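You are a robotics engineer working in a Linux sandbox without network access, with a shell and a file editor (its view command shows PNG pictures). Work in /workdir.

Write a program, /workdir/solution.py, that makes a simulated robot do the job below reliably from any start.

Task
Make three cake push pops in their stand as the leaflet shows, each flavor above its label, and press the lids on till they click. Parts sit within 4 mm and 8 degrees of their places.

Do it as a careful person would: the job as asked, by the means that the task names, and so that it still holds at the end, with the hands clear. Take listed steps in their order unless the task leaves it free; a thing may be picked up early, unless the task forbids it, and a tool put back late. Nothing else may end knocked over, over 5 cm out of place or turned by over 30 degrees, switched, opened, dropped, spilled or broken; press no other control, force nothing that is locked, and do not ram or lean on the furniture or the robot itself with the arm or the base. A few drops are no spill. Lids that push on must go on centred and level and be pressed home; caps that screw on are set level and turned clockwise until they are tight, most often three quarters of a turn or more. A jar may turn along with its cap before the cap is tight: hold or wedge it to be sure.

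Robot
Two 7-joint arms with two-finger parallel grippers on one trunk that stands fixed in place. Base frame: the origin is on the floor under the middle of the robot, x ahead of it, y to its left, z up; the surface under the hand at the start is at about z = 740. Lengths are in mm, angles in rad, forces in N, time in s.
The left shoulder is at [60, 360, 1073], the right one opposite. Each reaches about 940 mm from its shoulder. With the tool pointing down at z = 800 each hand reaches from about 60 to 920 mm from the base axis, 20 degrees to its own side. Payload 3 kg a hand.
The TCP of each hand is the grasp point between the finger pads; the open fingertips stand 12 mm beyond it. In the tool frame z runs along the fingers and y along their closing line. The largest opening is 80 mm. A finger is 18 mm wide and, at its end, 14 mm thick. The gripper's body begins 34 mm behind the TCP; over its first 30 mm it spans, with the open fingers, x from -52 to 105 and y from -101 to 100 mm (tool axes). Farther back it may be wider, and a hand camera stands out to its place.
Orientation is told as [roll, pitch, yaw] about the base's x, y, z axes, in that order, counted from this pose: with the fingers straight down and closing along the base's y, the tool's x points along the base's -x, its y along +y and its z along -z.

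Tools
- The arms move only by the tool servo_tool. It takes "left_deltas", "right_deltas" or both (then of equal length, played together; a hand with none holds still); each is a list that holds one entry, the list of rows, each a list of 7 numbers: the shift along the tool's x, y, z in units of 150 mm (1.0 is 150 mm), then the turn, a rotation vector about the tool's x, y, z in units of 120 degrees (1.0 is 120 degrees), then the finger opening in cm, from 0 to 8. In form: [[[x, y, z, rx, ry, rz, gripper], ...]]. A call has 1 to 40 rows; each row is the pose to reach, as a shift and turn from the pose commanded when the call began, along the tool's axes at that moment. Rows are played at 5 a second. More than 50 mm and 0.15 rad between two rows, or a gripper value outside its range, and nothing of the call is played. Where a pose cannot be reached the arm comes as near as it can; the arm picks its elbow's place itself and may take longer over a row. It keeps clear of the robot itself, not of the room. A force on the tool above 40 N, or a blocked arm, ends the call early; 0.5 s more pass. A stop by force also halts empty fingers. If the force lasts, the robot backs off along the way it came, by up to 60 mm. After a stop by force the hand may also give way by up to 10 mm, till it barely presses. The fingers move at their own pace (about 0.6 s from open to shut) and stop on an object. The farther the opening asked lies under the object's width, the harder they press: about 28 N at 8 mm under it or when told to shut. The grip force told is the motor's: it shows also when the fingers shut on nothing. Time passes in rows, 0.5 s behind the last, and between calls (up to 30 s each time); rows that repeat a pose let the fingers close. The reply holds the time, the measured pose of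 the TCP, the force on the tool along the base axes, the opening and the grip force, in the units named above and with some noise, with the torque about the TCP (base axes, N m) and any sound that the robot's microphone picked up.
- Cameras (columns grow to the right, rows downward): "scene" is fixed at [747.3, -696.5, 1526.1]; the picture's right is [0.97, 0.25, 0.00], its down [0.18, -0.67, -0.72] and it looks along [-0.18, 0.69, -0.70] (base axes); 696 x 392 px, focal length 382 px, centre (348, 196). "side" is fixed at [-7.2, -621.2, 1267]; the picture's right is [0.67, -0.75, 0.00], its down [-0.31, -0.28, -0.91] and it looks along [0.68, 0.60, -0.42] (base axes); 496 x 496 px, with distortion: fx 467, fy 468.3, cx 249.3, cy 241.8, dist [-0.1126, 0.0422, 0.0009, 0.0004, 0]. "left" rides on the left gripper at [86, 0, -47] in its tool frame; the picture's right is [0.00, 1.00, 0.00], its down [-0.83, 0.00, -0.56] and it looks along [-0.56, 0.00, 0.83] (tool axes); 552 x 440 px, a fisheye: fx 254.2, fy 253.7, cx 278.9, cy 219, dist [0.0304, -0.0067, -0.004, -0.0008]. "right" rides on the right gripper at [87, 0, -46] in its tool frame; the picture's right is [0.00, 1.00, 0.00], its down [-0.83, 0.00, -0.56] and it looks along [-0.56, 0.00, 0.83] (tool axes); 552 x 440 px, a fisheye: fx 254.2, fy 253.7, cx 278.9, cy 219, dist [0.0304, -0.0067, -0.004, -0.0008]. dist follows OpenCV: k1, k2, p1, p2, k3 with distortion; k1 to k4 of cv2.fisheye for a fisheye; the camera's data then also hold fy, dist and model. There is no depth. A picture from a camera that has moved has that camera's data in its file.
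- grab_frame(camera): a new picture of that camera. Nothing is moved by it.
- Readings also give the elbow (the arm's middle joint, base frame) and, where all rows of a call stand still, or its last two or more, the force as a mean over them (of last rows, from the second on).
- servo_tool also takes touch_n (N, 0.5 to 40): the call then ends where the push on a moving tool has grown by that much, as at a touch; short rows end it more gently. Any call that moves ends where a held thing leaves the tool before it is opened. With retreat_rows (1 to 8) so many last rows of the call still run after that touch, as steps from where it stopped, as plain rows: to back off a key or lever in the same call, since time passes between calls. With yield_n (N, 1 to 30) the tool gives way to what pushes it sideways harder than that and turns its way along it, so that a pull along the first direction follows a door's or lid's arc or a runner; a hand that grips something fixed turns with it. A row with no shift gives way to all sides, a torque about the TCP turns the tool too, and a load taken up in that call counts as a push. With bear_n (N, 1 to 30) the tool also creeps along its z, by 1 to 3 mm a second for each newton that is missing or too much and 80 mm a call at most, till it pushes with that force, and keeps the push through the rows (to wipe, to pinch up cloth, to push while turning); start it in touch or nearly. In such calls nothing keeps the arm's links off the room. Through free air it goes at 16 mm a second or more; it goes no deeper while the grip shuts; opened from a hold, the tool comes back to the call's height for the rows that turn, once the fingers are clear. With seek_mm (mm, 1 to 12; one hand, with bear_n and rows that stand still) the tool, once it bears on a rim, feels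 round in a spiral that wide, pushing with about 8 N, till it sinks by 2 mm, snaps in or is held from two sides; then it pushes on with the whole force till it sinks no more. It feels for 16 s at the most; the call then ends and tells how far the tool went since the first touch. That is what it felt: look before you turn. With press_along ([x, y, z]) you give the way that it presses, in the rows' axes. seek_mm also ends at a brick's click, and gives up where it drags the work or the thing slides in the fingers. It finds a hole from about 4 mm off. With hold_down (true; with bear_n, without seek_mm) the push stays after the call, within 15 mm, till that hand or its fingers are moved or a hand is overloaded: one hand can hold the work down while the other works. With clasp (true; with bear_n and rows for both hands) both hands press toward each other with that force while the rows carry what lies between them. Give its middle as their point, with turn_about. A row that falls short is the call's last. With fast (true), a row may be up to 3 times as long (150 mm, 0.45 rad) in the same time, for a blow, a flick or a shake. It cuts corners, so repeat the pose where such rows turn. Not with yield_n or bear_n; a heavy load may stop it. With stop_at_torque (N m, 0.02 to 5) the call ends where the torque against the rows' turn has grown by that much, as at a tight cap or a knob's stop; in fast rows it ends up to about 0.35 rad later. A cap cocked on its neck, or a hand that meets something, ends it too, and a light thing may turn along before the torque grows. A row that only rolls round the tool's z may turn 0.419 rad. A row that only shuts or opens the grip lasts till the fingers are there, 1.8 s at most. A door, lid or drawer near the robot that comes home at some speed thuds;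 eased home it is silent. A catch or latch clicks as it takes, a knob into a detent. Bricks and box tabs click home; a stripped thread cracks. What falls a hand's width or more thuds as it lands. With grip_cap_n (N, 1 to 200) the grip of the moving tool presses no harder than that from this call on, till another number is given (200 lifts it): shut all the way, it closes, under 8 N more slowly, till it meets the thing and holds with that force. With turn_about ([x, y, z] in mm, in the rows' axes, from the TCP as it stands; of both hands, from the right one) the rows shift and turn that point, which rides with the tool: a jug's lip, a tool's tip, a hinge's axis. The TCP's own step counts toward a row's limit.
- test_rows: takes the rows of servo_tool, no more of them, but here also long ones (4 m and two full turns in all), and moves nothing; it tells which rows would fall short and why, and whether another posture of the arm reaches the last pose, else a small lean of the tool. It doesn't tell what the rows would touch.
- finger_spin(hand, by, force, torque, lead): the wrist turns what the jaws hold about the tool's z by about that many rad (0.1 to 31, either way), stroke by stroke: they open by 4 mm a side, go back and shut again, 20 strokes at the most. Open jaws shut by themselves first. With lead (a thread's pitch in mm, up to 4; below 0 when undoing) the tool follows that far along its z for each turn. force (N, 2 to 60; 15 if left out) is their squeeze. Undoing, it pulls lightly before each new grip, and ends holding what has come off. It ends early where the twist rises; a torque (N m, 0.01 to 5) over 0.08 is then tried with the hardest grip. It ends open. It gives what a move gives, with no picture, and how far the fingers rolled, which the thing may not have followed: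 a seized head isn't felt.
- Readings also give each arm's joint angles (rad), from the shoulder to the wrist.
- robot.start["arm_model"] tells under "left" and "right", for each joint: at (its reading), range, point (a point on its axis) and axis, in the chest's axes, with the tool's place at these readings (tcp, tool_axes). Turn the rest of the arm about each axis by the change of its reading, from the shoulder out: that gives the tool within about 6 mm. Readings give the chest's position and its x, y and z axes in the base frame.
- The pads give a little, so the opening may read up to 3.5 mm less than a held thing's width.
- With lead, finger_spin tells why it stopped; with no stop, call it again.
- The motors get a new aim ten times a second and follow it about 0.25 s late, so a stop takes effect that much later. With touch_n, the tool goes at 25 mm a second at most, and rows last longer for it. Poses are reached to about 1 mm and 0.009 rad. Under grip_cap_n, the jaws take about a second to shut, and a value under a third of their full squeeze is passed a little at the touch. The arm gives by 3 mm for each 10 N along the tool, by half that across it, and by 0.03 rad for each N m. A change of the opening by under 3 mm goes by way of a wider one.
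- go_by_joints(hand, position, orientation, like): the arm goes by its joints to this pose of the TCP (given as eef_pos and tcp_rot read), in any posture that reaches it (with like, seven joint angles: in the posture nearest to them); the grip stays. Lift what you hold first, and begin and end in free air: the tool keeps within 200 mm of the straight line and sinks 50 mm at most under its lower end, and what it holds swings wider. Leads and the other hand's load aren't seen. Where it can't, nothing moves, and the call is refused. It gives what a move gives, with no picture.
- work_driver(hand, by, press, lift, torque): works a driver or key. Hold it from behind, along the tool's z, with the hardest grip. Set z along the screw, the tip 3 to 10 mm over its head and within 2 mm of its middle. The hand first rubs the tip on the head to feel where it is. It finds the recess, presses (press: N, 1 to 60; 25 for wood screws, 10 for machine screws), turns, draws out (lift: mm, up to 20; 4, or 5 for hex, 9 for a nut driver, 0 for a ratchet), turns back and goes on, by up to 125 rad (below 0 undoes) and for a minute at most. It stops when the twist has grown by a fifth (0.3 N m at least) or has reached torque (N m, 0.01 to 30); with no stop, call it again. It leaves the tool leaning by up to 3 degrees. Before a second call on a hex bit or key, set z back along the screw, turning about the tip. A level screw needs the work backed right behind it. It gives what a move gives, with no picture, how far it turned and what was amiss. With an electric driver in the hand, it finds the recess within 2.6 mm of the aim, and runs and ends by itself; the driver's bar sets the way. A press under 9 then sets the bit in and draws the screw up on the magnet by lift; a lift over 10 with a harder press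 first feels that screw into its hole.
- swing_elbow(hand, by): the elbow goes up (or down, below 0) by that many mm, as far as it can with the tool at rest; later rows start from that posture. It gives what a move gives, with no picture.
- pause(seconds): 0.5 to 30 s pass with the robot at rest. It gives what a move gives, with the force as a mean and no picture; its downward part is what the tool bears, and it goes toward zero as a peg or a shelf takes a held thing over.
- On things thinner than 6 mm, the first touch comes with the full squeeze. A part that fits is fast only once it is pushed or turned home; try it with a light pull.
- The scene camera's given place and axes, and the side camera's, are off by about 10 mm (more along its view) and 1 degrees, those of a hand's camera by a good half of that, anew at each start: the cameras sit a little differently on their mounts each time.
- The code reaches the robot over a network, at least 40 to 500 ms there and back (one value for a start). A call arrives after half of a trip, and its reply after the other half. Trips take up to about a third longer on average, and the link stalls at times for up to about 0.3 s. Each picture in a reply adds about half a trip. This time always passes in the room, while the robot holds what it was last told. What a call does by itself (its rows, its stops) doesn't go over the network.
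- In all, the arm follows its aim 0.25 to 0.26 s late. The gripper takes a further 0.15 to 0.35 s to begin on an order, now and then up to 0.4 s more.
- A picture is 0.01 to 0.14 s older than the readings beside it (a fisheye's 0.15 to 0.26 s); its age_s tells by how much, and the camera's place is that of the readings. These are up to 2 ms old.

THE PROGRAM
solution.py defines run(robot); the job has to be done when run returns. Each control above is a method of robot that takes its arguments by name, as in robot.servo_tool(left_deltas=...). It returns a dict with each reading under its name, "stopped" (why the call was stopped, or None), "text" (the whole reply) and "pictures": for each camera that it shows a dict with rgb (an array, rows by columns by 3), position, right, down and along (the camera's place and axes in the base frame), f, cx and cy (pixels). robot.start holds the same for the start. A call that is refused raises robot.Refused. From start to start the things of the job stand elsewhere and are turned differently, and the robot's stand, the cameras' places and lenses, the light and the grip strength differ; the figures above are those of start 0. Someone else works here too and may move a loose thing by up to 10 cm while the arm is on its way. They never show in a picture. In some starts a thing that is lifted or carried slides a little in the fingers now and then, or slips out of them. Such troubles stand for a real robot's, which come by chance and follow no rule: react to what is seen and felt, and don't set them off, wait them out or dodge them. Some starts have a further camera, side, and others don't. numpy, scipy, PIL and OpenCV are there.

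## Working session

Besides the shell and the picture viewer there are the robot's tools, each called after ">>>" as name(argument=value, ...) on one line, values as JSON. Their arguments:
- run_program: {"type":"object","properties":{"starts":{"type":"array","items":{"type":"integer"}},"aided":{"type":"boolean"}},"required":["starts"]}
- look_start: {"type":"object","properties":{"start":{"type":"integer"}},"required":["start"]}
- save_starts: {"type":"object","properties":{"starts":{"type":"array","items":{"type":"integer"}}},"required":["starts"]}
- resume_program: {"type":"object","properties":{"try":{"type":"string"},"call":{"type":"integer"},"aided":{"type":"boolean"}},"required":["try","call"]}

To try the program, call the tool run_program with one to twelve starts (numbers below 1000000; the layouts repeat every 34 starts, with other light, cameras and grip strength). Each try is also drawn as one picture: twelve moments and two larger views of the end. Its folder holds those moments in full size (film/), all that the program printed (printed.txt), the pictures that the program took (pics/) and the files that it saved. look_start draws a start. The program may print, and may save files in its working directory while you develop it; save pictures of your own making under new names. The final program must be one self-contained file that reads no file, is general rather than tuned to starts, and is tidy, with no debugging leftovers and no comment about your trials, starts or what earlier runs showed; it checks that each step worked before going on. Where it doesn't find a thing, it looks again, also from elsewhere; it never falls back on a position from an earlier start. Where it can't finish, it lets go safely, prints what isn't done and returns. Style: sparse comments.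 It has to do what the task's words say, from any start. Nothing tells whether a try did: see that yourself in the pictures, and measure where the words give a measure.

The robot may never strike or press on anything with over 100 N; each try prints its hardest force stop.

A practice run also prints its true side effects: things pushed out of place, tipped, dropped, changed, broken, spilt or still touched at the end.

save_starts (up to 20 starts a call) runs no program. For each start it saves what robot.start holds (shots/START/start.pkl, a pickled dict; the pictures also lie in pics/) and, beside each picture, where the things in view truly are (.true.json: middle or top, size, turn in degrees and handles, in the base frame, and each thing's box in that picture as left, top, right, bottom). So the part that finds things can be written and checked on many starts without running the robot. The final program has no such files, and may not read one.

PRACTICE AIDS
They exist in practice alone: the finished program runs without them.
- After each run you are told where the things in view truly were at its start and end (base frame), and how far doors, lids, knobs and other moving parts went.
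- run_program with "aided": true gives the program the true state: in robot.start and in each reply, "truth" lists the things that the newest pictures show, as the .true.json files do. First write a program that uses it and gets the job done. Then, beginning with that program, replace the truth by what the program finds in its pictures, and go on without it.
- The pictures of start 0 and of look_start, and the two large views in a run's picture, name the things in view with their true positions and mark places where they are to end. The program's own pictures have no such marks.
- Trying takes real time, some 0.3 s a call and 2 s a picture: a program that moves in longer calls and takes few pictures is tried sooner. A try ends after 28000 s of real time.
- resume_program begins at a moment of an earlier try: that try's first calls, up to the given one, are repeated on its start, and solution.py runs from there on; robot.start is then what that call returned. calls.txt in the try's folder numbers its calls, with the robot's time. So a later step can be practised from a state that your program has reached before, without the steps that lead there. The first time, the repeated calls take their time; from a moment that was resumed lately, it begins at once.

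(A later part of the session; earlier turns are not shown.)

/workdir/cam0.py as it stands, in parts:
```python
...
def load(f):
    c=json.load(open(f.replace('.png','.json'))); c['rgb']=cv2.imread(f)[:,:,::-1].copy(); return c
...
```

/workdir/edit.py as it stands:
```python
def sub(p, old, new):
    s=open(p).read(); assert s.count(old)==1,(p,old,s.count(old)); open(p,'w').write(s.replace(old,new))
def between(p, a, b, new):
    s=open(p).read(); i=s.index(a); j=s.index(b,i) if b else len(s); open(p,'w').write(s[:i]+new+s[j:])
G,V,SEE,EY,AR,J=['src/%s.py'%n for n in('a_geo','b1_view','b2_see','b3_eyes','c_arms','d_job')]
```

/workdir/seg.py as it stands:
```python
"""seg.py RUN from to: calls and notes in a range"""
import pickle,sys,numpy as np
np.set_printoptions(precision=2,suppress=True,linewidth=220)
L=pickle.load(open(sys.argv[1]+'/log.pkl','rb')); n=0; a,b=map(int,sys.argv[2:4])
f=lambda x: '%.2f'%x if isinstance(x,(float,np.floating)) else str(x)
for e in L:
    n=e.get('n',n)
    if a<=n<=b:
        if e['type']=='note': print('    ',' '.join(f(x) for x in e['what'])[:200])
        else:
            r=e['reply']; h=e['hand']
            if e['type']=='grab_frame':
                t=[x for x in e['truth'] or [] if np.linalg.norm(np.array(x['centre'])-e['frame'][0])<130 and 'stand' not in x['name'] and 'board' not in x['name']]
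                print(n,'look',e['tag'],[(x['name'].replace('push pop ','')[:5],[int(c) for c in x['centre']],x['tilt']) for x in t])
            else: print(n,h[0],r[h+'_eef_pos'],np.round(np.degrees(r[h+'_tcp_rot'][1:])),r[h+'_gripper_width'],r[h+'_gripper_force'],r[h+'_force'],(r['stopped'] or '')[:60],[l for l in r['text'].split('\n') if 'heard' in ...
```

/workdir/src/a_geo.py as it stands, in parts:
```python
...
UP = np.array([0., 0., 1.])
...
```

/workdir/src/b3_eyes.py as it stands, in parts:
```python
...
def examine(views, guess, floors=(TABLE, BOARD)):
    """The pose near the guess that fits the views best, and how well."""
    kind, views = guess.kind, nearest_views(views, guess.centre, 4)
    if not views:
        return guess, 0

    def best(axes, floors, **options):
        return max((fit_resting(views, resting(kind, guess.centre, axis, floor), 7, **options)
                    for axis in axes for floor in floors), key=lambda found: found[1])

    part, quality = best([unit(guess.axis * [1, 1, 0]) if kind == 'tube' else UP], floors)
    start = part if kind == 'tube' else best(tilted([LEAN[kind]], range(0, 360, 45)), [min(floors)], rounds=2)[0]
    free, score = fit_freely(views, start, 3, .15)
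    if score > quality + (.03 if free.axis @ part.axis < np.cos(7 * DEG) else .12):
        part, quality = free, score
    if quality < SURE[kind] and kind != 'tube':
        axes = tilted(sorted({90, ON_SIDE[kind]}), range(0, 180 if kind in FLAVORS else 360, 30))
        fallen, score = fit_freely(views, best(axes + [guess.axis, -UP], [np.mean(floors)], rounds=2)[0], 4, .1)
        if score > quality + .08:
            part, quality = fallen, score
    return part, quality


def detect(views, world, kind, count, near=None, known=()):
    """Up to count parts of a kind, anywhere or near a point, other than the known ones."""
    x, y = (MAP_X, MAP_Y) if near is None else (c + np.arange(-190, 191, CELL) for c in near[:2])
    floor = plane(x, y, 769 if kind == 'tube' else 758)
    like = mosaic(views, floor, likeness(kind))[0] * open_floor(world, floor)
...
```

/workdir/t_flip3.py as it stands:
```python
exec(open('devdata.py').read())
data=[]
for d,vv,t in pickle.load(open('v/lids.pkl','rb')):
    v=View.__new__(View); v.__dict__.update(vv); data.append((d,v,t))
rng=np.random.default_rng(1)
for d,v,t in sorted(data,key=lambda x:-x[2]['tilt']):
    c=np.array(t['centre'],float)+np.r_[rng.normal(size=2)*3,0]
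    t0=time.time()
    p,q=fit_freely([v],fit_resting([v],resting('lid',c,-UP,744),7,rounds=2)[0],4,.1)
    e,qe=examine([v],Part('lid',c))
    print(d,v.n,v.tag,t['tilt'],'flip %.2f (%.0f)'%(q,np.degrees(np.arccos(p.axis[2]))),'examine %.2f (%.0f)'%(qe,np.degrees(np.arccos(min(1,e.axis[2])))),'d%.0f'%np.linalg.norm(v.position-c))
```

```bash
cd /workdir && cat > e1.py <<'E'
exec(open('edit.py').read())
sub(EY,"""            part, quality = fallen, score
    return part, quality
""","""            part, quality = fallen, score
    if kind == 'lid' and not part.lying:
        # An overturned lid has the outline of a leaning one; only its inside gives it away.
        overturned, score = best([-UP], floors)
        if score > max(.47, quality - .1):
            part, quality = overturned, score
    return part, quality
""")
E
python e1.py; OMP_NUM_THREADS=1 python t_flip3.py | awk '{print $4,$9,$10}' | paste - - - - - - - - ; python seg.py runs/020_start32 250 330 | cut -c1-190
```

```text
180 0.52 (180)	180 0.56 (180)	180 0.55 (180)	180 0.55 (180)	180 0.56 (180)	180 0.55 (180)	180 0.56 (180)	180 0.51 (180)
180 0.61 (180)	180 0.54 (180)	180 0.63 (180)	180 0.55 (180)	180 0.61 (180)	180 0.55 (180)	180 0.60 (180)	180 0.54 (180)
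180 0.52 (180)	180 0.58 (180)	180 0.51 (180)	180 0.57 (180)	39 0.57 (21)	15 0.48 (13)	15 0.47 (14)	12 0.53 (14)
12 0.58 (12)	12 0.51 (13)	12 0.56 (13)	12 0.62 (12)	11 0.55 (13)	11 0.62 (11)	11 0.54 (13)	11 0.60 (12)
11 0.58 (13)	11 0.55 (12)	11 0.59 (11)	0 0.46 (0)	0 0.56 (0)	0 0.51 (12)	0 0.55 (18)	0 0.46 (0)
0 0.52 (0)	0 0.49 (0)	0 0.55 (0)	0 0.46 (0)	0 0.59 (0)	0 0.51 (0)	0 0.58 (0)	0 0.48 (0)
0 0.53 (0)	0 0.45 (0)	0 0.49 (0)	0 0.51 (0)	0 0.50 (0)	0 0.43 (0)	0 0.46 (12)	0 0.65 (0)
0 0.52 (14)	0 0.50 (0)	0 0.52 (10)	0 0.51 (15)	0 0.57 (0)	0 0.46 (0)	0 0.52 (0)	0 0.46 (0)
0 0.54 (0)	0 0.49 (12)	0 0.48 (0)	0 0.46 (0)	0 0.45 (0)	0 0.47 (0)	0 0.54 (0)	0 0.52 (0)
0 0.47 (0)	0 0.54 (0)	0 0.49 (0)	0 0.52 (0)	0 0.55 (0)	0 0.58 (0)	0 0.50 (0)	0 0.53 (0)
0 0.53 (0)	0 0.60 (0)	0 0.60 (0)	0 0.53 (0)	0 0.51 (0)			
250 r [551.0, 9.5, 959.0] [ 7. 38.] 55.8 0.1 [-0.7, 0.4, 1.0]  
251 r [552.3, 9.3, 872.5] [ 7. 38.] 55.8 0.0 [-0.8, 0.0, 0.5]  
252 look pick [('moss ', [551, 10, 761], 0)]
     again moss [551.27   9.56 752.5 ] [551.27   9.56 752.5 ] [0. 0. 1.] 0.71 0.70
253 r [551.7, 9.6, 811.6] [ 7. 38.] 55.8 0.1 [-0.5, 0.0, 0.1]  
254 look pick [('moss ', [551, 10, 761], 0)]
     again moss [551.27   9.56 752.5 ] [551.08  10.09 752.5 ] [0. 0. 1.] 0.66 0.61
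255 r [550.8, 10.7, 765.0] [ 7. 38.] 55.8 0.0 [-0.2, -0.5, 0.3]  
256 r [550.8, 10.7, 765.1] [ 7. 38.] 38.9 4.9 [0.0, -0.5, 0.5]  
257 r [550.3, 8.9, 825.7] [ 7. 38.] 38.9 5.6 [0.4, -0.7, -0.4]  
258 r [696.4, -26.3, 937.2] [  7. -56.] 58.9 0.0 [1.1, 0.6, -0.2]  
     drop moss [696.4 -26.3 937.2]
     slipped over the place
259 r [696.4, -26.3, 937.2] [  7. -56.] 70.1 0.0 [-0.2, 0.0, -0.1]  
260 r [696.2, -26.2, 1001.8] [  7. -56.] 70.1 0.0 [0.1, 0.4, 1.1]  
261 look placed [('moss ', [687, -24, 899], 0)]
     seated moss [0.42 0.32 0.38] [ 0.   -0.04  1.  ] 0.26
262 r [380.5, -479.8, 1079.6] [  0. -20.] 70.1 0.1 [0.3, 0.0, 0.5]  
263 r [380.6, -479.7, 1079.5] [  0. -20.] 70.1 0.0 [-0.6, -0.2, -0.3]  
264 l [725.6, 20.6, 1081.3] [   0. -135.] 79.4 0.0 [-0.2, -0.8, 1.1]  
265 l [726.2, 21.5, 975.3] [   0. -135.] 79.4 0.1 [0.0, -0.1, 0.3]  
266 look placed [('moss ', [687, -24, 899], 0)]
     seated moss [ 0.45  3.67 -2.32] [ 0.01 -0.03  1.  ] 0.23
     perched moss [687.87 -24.2  891.29] [ 0.28 -0.77 -0.57] 0.45
267 l [725.0, 1.5, 975.6] [   0. -135.] 79.4 0.0 [-0.4, -0.2, 0.0]  
268 l [725.0, 1.5, 975.7] [   0. -135.] 79.4 0.1 [0.6, -0.1, 0.7]  
269 look search [('moss ', [687, -24, 899], 0)]
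     candidate moss [570.4 -82.3 758. ] 0.52 0.39 [564.98 -90.33 758.17] [ 0.1  -0.62  0.77]
     plan moss 1 True 5.07 right [ 918.67 -266.18  765.     -0.52    0.52]
270 l [379.7, 480.7, 1080.4] [ 0. 20.] 79.4 0.0 [0.3, 1.2, 0.1]  
271 l [379.8, 480.7, 1080.3] [ 0. 20.] 79.4 0.1 [-0.2, 0.0, -0.4]  
272 r [920.3, -266.0, 1082.4] [-30.  30.] 55.4 0.0 [0.5, 0.1, -0.7]  
273 r [918.9, -266.7, 870.5] [-30.  30.] 55.4 0.2 [1.0, 0.1, -0.3]  
274 look pick [('moss ', [919, -266, 761], 0)]
     again moss [ 918.67 -266.18  752.5 ] [ 918.67 -266.18  752.5 ] [0. 0. 1.] 0.61 0.56
275 r [919.6, -266.6, 811.3] [-30.  30.] 55.4 0.0 [0.3, 0.3, 0.5]  
276 look pick [('moss ', [919, -266, 761], 0)]
     again moss [ 918.67 -266.18  752.5 ] [ 918.66 -265.86  752.5 ] [0. 0. 1.] 0.55 0.45
277 r [918.2, -266.8, 765.3] [-30.  30.] 55.4 0.1 [0.2, -0.9, -0.1]  
278 r [918.2, -266.7, 765.3] [-30.  30.] 39.1 5.8 [-0.3, 0.0, 0.4]  
279 r [918.1, -265.0, 825.4] [-30.  30.] 39.1 5.5 [1.2, 0.5, -0.4]  
280 r [699.5, -8.2, 930.5] [-30. 124.] 39.1 5.8 [0.6, -0.9, 1.4]  
281 r [699.4, -8.2, 930.3] [-30. 124.] 39.1 5.7 [0.2, -0.9, 1.8]  
282 look align [('tube', [697, -6, 815], 3), ('berry', [697, -5, 827], 3), ('moss ', [692, -90, 860], 0), ('moss ', [672, -15, 900], 5), ('moss ', [699, -8, 926], 0)]
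     held moss [ 5.69  0.   11.49] [-0.5  -0.   -0.87] [ 5.67  0.96 10.93] [-0.5  -0.01 -0.87] 0.54
     target [698.  -7. 814.] [694.89  -5.29 814.  ] 0.35
     error [-3.39  2.95 -6.  ] -0.00
283 r [698.4, -7.6, 928.8] [-30. 123.] 39.1 5.7 [1.9, -3.0, 10.8]  
284 look align [('tube', [696, -6, 815], 3), ('berry', [696, -5, 827], 3), ('moss ', [692, -90, 860], 0), ('moss ', [671, -14, 899], 5), ('moss ', [698, -7, 925], 0)]
     held moss [ 5.67  0.96 10.93] [-0.5  -0.01 -0.87] [ 5.48  0.97 10.76] [-0.5  -0.01 -0.87] 0.53
     target [698.  -7. 814.] [694.97  -7.1  814.  ] 0.33
     error [-2.19  0.55 -4.74] 0.00
285 r [696.8, -6.8, 928.1] [-30. 123.] 38.9 6.9 [2.4, -3.9, 17.9]  
286 look align [('tube', [696, -6, 815], 3), ('berry', [696, -5, 827], 3), ('moss ', [692, -90, 860], 0), ('moss ', [670, -14, 898], 7), ('moss ', [697, -7, 925], 1)]
     held moss [ 5.48  0.97 10.76] [-0.5  -0.01 -0.87] [5.56 1.14 9.98] [-0.5  -0.   -0.87] 0.55
     target [698.  -7. 814.] [693.9   -5.69 814.  ] 0.34
     error [-1.82  1.67 -4.68] 0.00
287 r [695.2, -5.8, 926.4] [-30. 123.] 39.6 7.3 [2.7, -5.4, 23.9]  
288 look align [('tube', [696, -6, 815], 3), ('berry', [696, -5, 827], 3), ('moss ', [692, -90, 860], 0), ('moss ', [669, -13, 897], 9), ('moss ', [695, -6, 924], 2)]
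     held moss [5.56 1.14 9.98] [-0.5  -0.   -0.87] [5.51 1.15 8.14] [-0.5  -0.01 -0.87] 0.54
     target [698.  -7. 814.] [693.98  -5.51 814.  ] 0.35
     error [-0.47  1.63 -4.6 ] 0.00
289 r [694.3, -3.8, 925.1] [-30. 123.] 39.7 7.0 [0.5, -7.6, 30.1]  
290 look align [('tube', [696, -5, 815], 3), ('cocoa', [704, 78, 826], 0), ('berry', [696, -5, 827], 3), ('moss ', [692, -90, 860], 0), ('moss ', [669, -11, 897], 11), ('moss ', [695, -4, 92
     held moss [5.51 1.15 8.14] [-0.5  -0.01 -0.87] [5.52 1.14 8.44] [-0.58 -0.   -0.82] 0.57
     target [698.  -7. 814.] [694.13  -4.82 814.  ] 0.36
     error [ 0.06  1.14 -3.09] 0.09
291 r [695.4, -4.2, 923.6] [-35. 123.] 39.6 7.5 [-1.1, -7.9, 34.6]  
292 look align [('tube', [697, -5, 814], 2), ('cocoa', [704, 78, 826], 0), ('berry', [697, -5, 827], 2), ('moss ', [692, -90, 860], 0), ('moss ', [670, -11, 896], 10), ('moss ', [696, -5, 92
     held moss [5.52 1.14 8.44] [-0.58 -0.   -0.82] [5.8  0.82 6.7 ] [-0.58 -0.   -0.82] 0.57
     target [698.  -7. 814.] [694.91  -5.08 814.  ] 0.37
     error [ 0.12  0.53 -2.8 ] -0.00
293 r [696.3, -4.0, 924.2] [-35. 122.] 39.1 6.7 [0.1, -1.9, 6.7] stopped in row 3 (right hand): the force on the tool changed 
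     short moss 29.21
294 r [691.8, -2.9, 922.4] [-35. 123.] 39.8 7.8 [-5.1, -6.2, 36.4]  
295 look align [('tube', [697, -5, 814], 2), ('cocoa', [704, 78, 826], 0), ('berry', [697, -5, 827], 2), ('moss ', [692, -90, 860], 0), ('moss ', [666, -11, 895], 19), ('moss ', [692, -3, 92
     held moss [5.8  0.82 6.7 ] [-0.58 -0.   -0.82] [4.09 1.17 4.73] [-0.58 -0.   -0.82] 0.64
     target [698.  -7. 814.] [695.14  -5.21 814.  ] 0.41
     error [ 4.24 -1.08 -4.19] -0.00
296 r [692.5, -2.4, 922.6] [-36. 122.] 39.2 6.1 [-1.3, -2.2, 7.5] stopped in row 3 (right hand): the force on the tool passed  
297 look align [('tube', [697, -5, 814], 1), ('cocoa', [704, 78, 826], 0), ('berry', [698, -5, 827], 1), ('moss ', [692, -90, 860], 0), ('moss ', [666, -11, 895], 19), ('moss ', [693, -3, 92
     held moss [4.09 1.17 4.73] [-0.58 -0.   -0.82] [4.01 1.29 4.03] [-0.58 -0.   -0.82] 0.63
     target [695.14  -5.21 814.  ] [695.89  -5.45 814.  ] 0.40
     error [ 4.41 -1.38 -5.03] -0.01
298 r [696.9, -3.6, 921.7] [-36. 123.] 39.2 6.3 [-3.1, -1.3, 13.8]  
299 look align [('tube', [698, -5, 814], 0), ('cocoa', [704, 78, 826], 0), ('berry', [698, -5, 826], 0), ('lemon', [691, -91, 826], 180), ('moss ', [692, -90, 860], 0), ('moss ', [667, -12, 
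     held moss [4.01 1.29 4.03] [-0.58 -0.   -0.82] [4.02 0.96 3.95] [-0.58 -0.   -0.82] 0.65
     target [695.14  -5.21 814.  ] [696.26  -4.92 814.  ] 0.39
     error [-0.13 -0.08 -4.15] -0.01
300 r [696.7, -4.0, 920.5] [-36. 123.] 39.8 7.2 [-3.2, -1.5, 19.3]  
301 look align [('tube', [698, -5, 814], 0), ('cocoa', [704, 78, 826], 0), ('berry', [698, -5, 826], 0), ('lemon', [691, -91, 826], 180), ('moss ', [692, -90, 860], 0), ('moss ', [667, -12, 
     held moss [4.02 0.96 3.95] [-0.58 -0.   -0.82] [4.31 1.08 4.07] [-0.58 -0.01 -0.82] 0.57
     target [695.14  -5.21 814.  ] [696.24  -4.86 814.  ] 0.40
     error [ 0.19  0.65 -2.68] -0.01
302 r [697.1, -3.7, 920.2] [-36. 123.] 39.5 6.7 [-4.6, -2.5, 23.7]  
303 r [696.8, -3.7, 920.5] [-36. 123.] 39.2 6.4 [-0.5, -2.1, 4.1] stopped in row 3 (right hand): the force on the tool changed 
     short moss 25.50
304 r [696.5, -3.3, 919.9] [-36. 123.] 39.7 7.0 [-6.0, -3.8, 22.1]  
305 look align [('tube', [698, -5, 814], 0), ('cocoa', [704, 78, 826], 0), ('berry', [699, -5, 826], 0), ('lemon', [691, -91, 826], 180), ('moss ', [692, -90, 860], 0), ('moss ', [666, -11, 
     held moss [4.31 1.08 4.07] [-0.58 -0.01 -0.82] [4.51 1.67 3.94] [-0.58 -0.01 -0.82] 0.56
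     target [695.14  -5.21 814.  ] [696.41  -4.85 814.  ] 0.40
     error [-0.18  1.65 -2.06] -0.01
306 r [696.8, -2.4, 919.8] [-36. 123.] 39.9 8.4 [-7.1, -7.2, 26.8]  
307 look align [('tube', [698, -5, 814], 0), ('cocoa', [704, 78, 826], 0), ('berry', [699, -5, 826], 0), ('lemon', [691, -91, 826], 180), ('moss ', [692, -90, 860], 0), ('moss ', [666, -11, 
     held moss [4.51 1.67 3.94] [-0.58 -0.01 -0.82] [4.6  2.1  4.11] [-0.58 -0.01 -0.82] 0.57
     target [695.14  -5.21 814.  ] [696.91  -5.12 814.  ] 0.41
     error [ 0.55  0.74 -1.78] -0.01
308 r [697.6, -1.9, 919.7] [-36. 123.] 40.0 8.4 [-8.9, -8.1, 28.9]  
309 r [697.9, -1.3, 920.8] [-36. 123.] 39.4 6.3 [-2.7, -3.2, 8.3] stopped in row 3 (right hand): the force on the tool changed 
     short moss 25.80
310 r [697.4, -0.5, 919.7] [-36. 123.] 40.0 8.1 [-8.4, -8.0, 32.7]  
311 look align [('tube', [699, -5, 814], 1), ('cocoa', [705, 78, 826], 0), ('berry', [699, -4, 827], 1), ('lemon', [691, -90, 826], 180), ('moss ', [692, -90, 860], 0), ('moss ', [666, -9, 8
     held moss [4.6  2.1  4.11] [-0.58 -0.01 -0.82] [4.79 1.45 4.06] [-0.58  0.   -0.82] 0.56
     target [695.14  -5.21 814.  ] [697.39  -4.93 814.  ] 0.43
     error [ 1.21 -3.74 -1.6 ] -0.01
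312 r [697.6, -0.9, 919.6] [-36. 123.] 39.9 7.9 [-7.7, -0.2, 35.8]  
313 look align [('tube', [699, -5, 814], 0), ('cocoa', [705, 78, 826], 0), ('berry', [699, -5, 826], 0), ('lemon', [691, -90, 826], 180), ('moss ', [692, -90, 860], 0), ('moss ', [666, -9, 8
     held moss [4.79 1.45 4.06] [-0.58  0.   -0.82] [4.9  1.82 3.54] [-0.58 -0.01 -0.82] 0.56
     target [695.14  -5.21 814.  ] [697.93  -4.79 814.  ] 0.40
     error [ 1.74 -2.73 -1.85] -0.01
314 r [698.9, -2.3, 919.1] [-36. 123.] 39.7 8.5 [-8.3, 1.8, 36.3]  
315 look align [('tube', [699, -5, 814], 0), ('cocoa', [705, 78, 826], 0), ('berry', [700, -5, 826], 0), ('lemon', [691, -90, 826], 180), ('moss ', [692, -90, 860], 0), ('moss ', [667, -10, 
     held moss [4.9  1.82 3.54] [-0.58 -0.01 -0.82] [4.97 2.   3.89] [-0.58 -0.01 -0.82] 0.55
     target [695.14  -5.21 814.  ] [697.69  -5.31 814.  ] 0.46
     error [ 0.51 -1.92 -1.01] -0.02
316 r [700.6, -3.7, 914.0] [-35. 123.] 39.0 5.3 [0.2, 0.0, -0.6] stopped in row 3 (right hand): the force on the tool passed  
317 look align [('tube', [699, -5, 814], 0), ('tube', [703, 79, 814], 0), ('cocoa', [705, 78, 826], 0), ('berry', [700, -4, 826], 0), ('lemon', [691, -90, 826], 180), ('moss ', [692, -90, 86
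     held moss [4.97 2.   3.89] [-0.58 -0.01 -0.82] [ 4.43  1.88 -0.27] [-0.48  0.   -0.88] 0.64
     target [697.69  -5.31 814.  ] [698.64  -2.99 814.  ] 0.34
     error [-0.86  2.45  0.24] -0.11
318 r [698.4, -0.6, 916.4] [-29. 124.] 38.8 4.6 [-0.7, 0.0, -0.4]  
319 look align [('tube', [699, -5, 814], 0), ('tube', [703, 79, 814], 0), ('cocoa', [705, 78, 826], 0), ('berry', [700, -4, 826], 0), ('lemon', [691, -90, 826], 180), ('moss ', [692, -90, 86
     held moss [ 4.43  1.88 -0.27] [-0.48  0.   -0.88] [5.97 1.98 0.68] [-0.48 -0.   -0.88] 0.65
     target [697.69  -5.31 814.  ] [697.49  -4.93 814.  ] 0.44
     error [-1.22 -0.44 -0.93] 0.00
320 r [697.6, -1.5, 915.4] [-29. 124.] 38.8 5.3 [-0.5, 0.4, -1.1]  
321 r [698.2, -1.1, 896.8] [-29. 124.] 38.8 4.5 [-0.3, 0.0, 0.1]  
     short moss 1.96
322 r [698.2, -1.1, 896.8] [-29. 124.] 51.8 0.0 [-0.6, 0.6, -0.3]  
323 r [697.8, -0.9, 962.6] [-29. 124.] 51.8 0.1 [0.2, 0.5, -0.7]  
324 look placed [('moss ', [699, -5, 860], 0)]
     seated moss [ 1.02 -0.88  2.04] [-0.01  0.01  1.  ] 0.51
     plan moss 0 False 10.92 right [ 565.42 -104.07  769.08    0.94    4.57]
325 r [631.3, -52.4, 961.0] [12. 13.] 55.8 0.0 [-0.1, -0.5, 0.1]  
326 r [565.2, -105.3, 960.4] [ 54. -97.] 55.8 0.1 [-1.0, -0.1, -0.3]  
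327 r [565.0, -104.2, 874.6] [ 54. -97.] 55.8 0.0 [-0.7, 0.1, -0.1]  
328 look pick [('moss ', [692, -90, 860], 0)]
     again moss [564.98 -90.33 758.17] [564.1  -77.02 766.82] [-0.36  0.66 -0.66] 0.15 0.15
     candidate moss [558.98 -40.33 758.  ] 0.47 0.70 [558.51 -32.92 752.5 ] [0. 0. 1.]
     not taken
     plan moss 0 True 0.24 left [558.51 -32.92 765.     0.13   5.63]
329 r [379.1, -480.6, 1078.8] [ -0. -20.] 55.8 0.1 [-0.4, -0.3, -0.3]  
330 r [379.2, -480.5, 1078.8] [ -0. -20.] 55.8 0.1 [-0.8, -1.0, 0.6]  
```

```bash
cd /workdir && cat > t_q.py <<'E'
import pickle,glob,numpy as np,collections
A=np.array; S=collections.defaultdict(list)
def kindof(n):
    for k in('cocoa','berry','lemon','moss','lid','tube'):
        if k in n and 'label' not in n and 'board' not in n: return k
for d in sorted(glob.glob('runs/01[5-9]_*')+glob.glob('runs/02*_*')):
    try: L=pickle.load(open(d+'/log.pkl','rb'))
    except Exception: continue
    truth=[]; n=0
    for e in L:
        if e['type']!='note':
            n=e['n']
            if e['type']=='grab_frame': truth=(truth if e['tag'] in('survey','search') else [])+(e['truth'] or [])
            continue
        w=e['what']
        if w[0]=='candidate': k,c,q=w[1],w[5],w[4]
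        elif w[0]=='again': k,c,q=w[1],w[3],min(w[5],w[6])
        elif w[0]=='perched': k,c,q=w[1],w[2],w[4]
        elif w[0]=='seated':
            k=w[1]; q=w[4]; z=dict(tube=814,moss=860,lid=882).get(k,826)
            ok=any(kindof(t['name'])==k and abs(t['centre'][2]-z)<4 and np.linalg.norm((A(t['centre'])-last)[:2])<15 for t in truth)
            S['seated',k if k in('tube','lid','moss') else 'flav',ok].append((q,d[5:],n,np.linalg.norm(w[2]))); continue
        elif w[0]=='target': last=w[1]; continue
        else: continue
        ok=any(kindof(t['name'])==k and np.linalg.norm(A(t['centre'])-c)<16 for t in truth)
        S[w[0],k if k in('tube','lid') else 'round',ok].append((q,d[5:],n,0))
for key in sorted(S):
    v=sorted(S[key],reverse=not key[2]); print(key,len(v),' '.join('%.2f'%x[0]+('(%s#%d,%.0f)'%(x[1].replace('start',''),x[2],x[3]) if i<4 else '') for i,x in enumerate(v[:12])))
E
python t_q.py
```

```text
('again', 'lid', False) 12 0.55(020_10#530,0) 0.54(020_10#515,0) 0.53(020_10#523,0) 0.52(020_10#518,0) 0.48 0.48 0.32 0.29 0.28 0.16 0.13 0.12
('again', 'lid', True) 269 0.00(020_32#444,0) 0.00(020_32#447,0) 0.00(020_32#450,0) 0.00(020_32#453,0) 0.00 0.00 0.00 0.00 0.00 0.00 0.00 0.00
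('again', 'round', False) 4 0.15(015_25#172,0) 0.15(020_32#328,0) 0.12(019_0#99,0) 0.11(017_27#84,0)
('again', 'round', True) 308 0.45(020_32#276,0) 0.45(020_18#192,0) 0.48(017_31#176,0) 0.49(019_16#189,0) 0.49 0.50 0.51 0.51 0.52 0.52 0.53 0.53
('again', 'tube', False) 1 0.28(019_5#142,0)
('again', 'tube', True) 232 0.39(018_3#67,0) 0.40(017_3#66,0) 0.40(018_3#65,0) 0.41(017_3#64,0) 0.42 0.43 0.43 0.43 0.43 0.44 0.44 0.45
('candidate', 'lid', False) 11 0.33(017_3#300,0) 0.31(017_3#394,0) 0.30(017_3#327,0) 0.30(017_3#360,0) 0.29 0.27 0.26 0.26 0.25 0.25 0.25
('candidate', 'lid', True) 145 0.24(017_3#406,0) 0.25(017_3#400,0) 0.25(017_3#372,0) 0.25(017_3#366,0) 0.25 0.26 0.27 0.28 0.28 0.28 0.29 0.30
('candidate', 'round', False) 1 0.39(020_32#269,0)
('candidate', 'round', True) 198 0.54(020_10#211,0) 0.56(020_19#120,0) 0.57(017_27#84,0) 0.57(020_19#181,0) 0.60 0.63 0.63 0.63 0.63 0.63 0.63 0.64
('candidate', 'tube', False) 25 0.39(019_5#139,0) 0.32(019_8#128,0) 0.31(020_10#44,0) 0.28(019_8#123,0) 0.27 0.27 0.26 0.26 0.25 0.25 0.24 0.24
('candidate', 'tube', True) 96 0.42(019_4#26,0) 0.44(019_10#26,0) 0.45(018_22#26,0) 0.45(020_10#26,0) 0.45 0.45 0.45 0.45 0.45 0.45 0.45 0.45
('perched', 'lid', False) 9 0.37(020_32#412,0) 0.36(020_32#412,0) 0.33(019_0#340,0) 0.32(019_16#242,0) 0.31 0.31 0.31 0.29 0.22
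('perched', 'round', False) 9 0.26(020_18#129,0) 0.26(020_19#117,0) 0.25(020_19#178,0) 0.25(020_32#160,0) 0.25 0.24 0.23 0.23 0.22
('perched', 'round', True) 1 0.45(020_32#266,0)
('seated', 'flav', False) 12 0.33(020_19#111,8) 0.31(020_18#126,9) 0.26(020_32#157,8) 0.24(020_32#160,4) 0.22 0.21 0.21 0.21 0.19 0.15 0.13 0.12
('seated', 'flav', True) 67 0.41(017_1#182,1) 0.42(017_3#151,1) 0.42(017_27#102,1) 0.42(017_22#100,1) 0.42 0.43 0.43 0.43 0.43 0.44 0.44 0.44
('seated', 'lid', False) 4 0.30(020_18#237,5) 0.26(020_18#240,3) 0.25(020_10#349,4) 0.16(020_10#352,3)
('seated', 'lid', True) 57 0.26(017_3#263,5) 0.29(020_32#409,5) 0.29(019_16#239,2) 0.29(017_3#258,4) 0.29 0.30 0.30 0.30 0.31 0.31 0.51 0.51
('seated', 'moss', False) 5 0.38(020_10#225,6) 0.26(020_10#205,0) 0.24(019_0#183,2) 0.21(019_0#180,2) 0.18
('seated', 'moss', True) 66 0.20(020_27#215,2) 0.22(020_27#211,2) 0.23(020_32#266,4) 0.26(020_32#261,1) 0.51 0.51 0.52 0.52 0.53 0.53 0.54 0.55
('seated', 'tube', False) 4 0.25(019_8#39,5) 0.24(019_8#45,5) 0.20(020_10#41,4) 0.19(020_10#38,3)
('seated', 'tube', True) 91 0.21(019_5#133,3) 0.23(019_5#136,4) 0.44(017_2#97,2) 0.45(017_30#127,1) 0.46 0.46 0.46 0.46 0.46 0.47 0.47 0.47
```

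```bash
cd /workdir && cat t_slips.py && OMP_NUM_THREADS=1 python t_slips.py 2>&1 | tail -50 | cut -c1-170
```

```text
import pickle,glob,numpy as np
A=np.array; runs=0
for d in sorted(glob.glob('runs/0*_*')):
    try: L=pickle.load(open(d+'/log.pkl','rb'))
    except Exception: continue
    if not isinstance(L,list) or not L or not isinstance(L[0],dict) or 'type' not in L[0]: continue
    runs+=1; kind=None
    for i,e in enumerate(L):
        if e['type']=='note':
            if e['what'][0] in('plan','clear'): kind=e['what'][1]
            continue
        r=e.get('reply') or {}
        if 'left the tool' in (r.get('stopped') or ''):
            p=A(r[e['hand']+'_eef_pos'])
            before=[t for f in L[:i] for t in (f.get('truth') or []) if kind and kind in t['name'] and 'board' not in t['name']]
            new=None
            for f in L[i+1:]:
                c=[t for t in (f.get('truth') or []) if kind and kind in t['name'] and 'board' not in t['name'] and all(np.linalg.norm(A(t['centre'])-b['centre'])>2.5 for b in before)]
                if c: new=c[0]; break
            print(d[5:],kind,p.round(),'->',new and (new['centre'],new['tilt'],int(np.linalg.norm((A(new['centre'])-p)[:2]))))
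print(runs,'runs')
010_start0 moss [670.  66. 931.] -> ([681.0, -4.0, 757.0], 129, 71)
010_start0 lid [592.   7. 962.] -> ([591.0, -1.0, 752.0], 0, 7)
011_start10 lemon [ 652. -192.  765.] -> ([652.0, -192.0, 812.0], 0, 0)
011_start16 moss [ 819.   28. 1000.] -> ([565.0, 344.0, 954.0], 0, 405)
011_start16 lid [576. -32. 919.] -> ([649.0, -167.0, 756.0], 10, 153)
011_start18 cocoa [483.  16. 765.] -> ([482.0, 16.0, 812.0], 0, 0)
011_start18 cocoa [506.  62. 930.] -> ([485.0, 19.0, 752.0], 0, 47)
011_start18 lid [527. 159. 957.] -> ([597.0, 58.0, 756.0], 10, 122)
011_start23 lid [ 753. -204.  783.] -> ([751.0, -198.0, 757.0], 11, 6)
011_start32 lemon [ 483. -309.  960.] -> ([432.0, -359.0, 752.0], 0, 71)
013_start14 lemon [604.  69. 929.] -> ([472.0, 236.0, 915.0], 0, 212)
013_start15 cocoa [524. 194. 826.] -> ([524.0, 195.0, 814.0], 0, 1)
013_start21 berry [ 778. -338.  825.] -> ([778.0, -338.0, 812.0], 0, 0)
013_start26 moss [811.  54. 831.] -> ([815.0, 51.0, 822.0], 0, 4)
013_start26 moss [532. 182. 791.] -> ([530.0, 183.0, 761.0], 0, 2)
013_start9 moss [ 696. -111.  930.] -> ([740.0, -239.0, 769.0], 0, 135)
015_start25 lid [566. 103. 863.] -> ([561.0, 111.0, 752.0], 0, 9)
017_start27 berry [713. 178. 765.] -> ([713.0, 177.0, 813.0], 0, 0)
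017_start3 lid [ 722. -156.  922.] -> ([743.0, -227.0, 760.0], 0, 74)
017_start3 lid [672.  56. 914.] -> ([661.0, -93.0, 765.0], 121, 149)
017_start31 lid [ 627. -392.  815.] -> ([626.0, -391.0, 812.0], 0, 1)
017_start31 lid [755. -48. 950.] -> ([746.0, -49.0, 757.0], 12, 9)
019_start0 moss [651. -17. 864.] -> ([742.0, -106.0, 769.0], 0, 127)
019_start0 lid [ 669. -241.  954.] -> ([594.0, -345.0, 813.0], 1, 128)
019_start16 cocoa [539. -11. 832.] -> ([543.0, -12.0, 818.0], 22, 4)
019_start16 lid [641. 169. 918.] -> ([636.0, 23.0, 760.0], 0, 145)
020_start18 moss [764. 334. 764.] -> ([763.0, 333.0, 821.0], 0, 0)
020_start18 moss [773. 138. 764.] -> ([772.0, 138.0, 821.0], 0, 0)
020_start27 berry [713. 178. 765.] -> ([712.0, 177.0, 812.0], 0, 1)
020_start32 lid [ 778. -285.  823.] -> ([776.0, -286.0, 820.0], 1, 2)
59 runs
```

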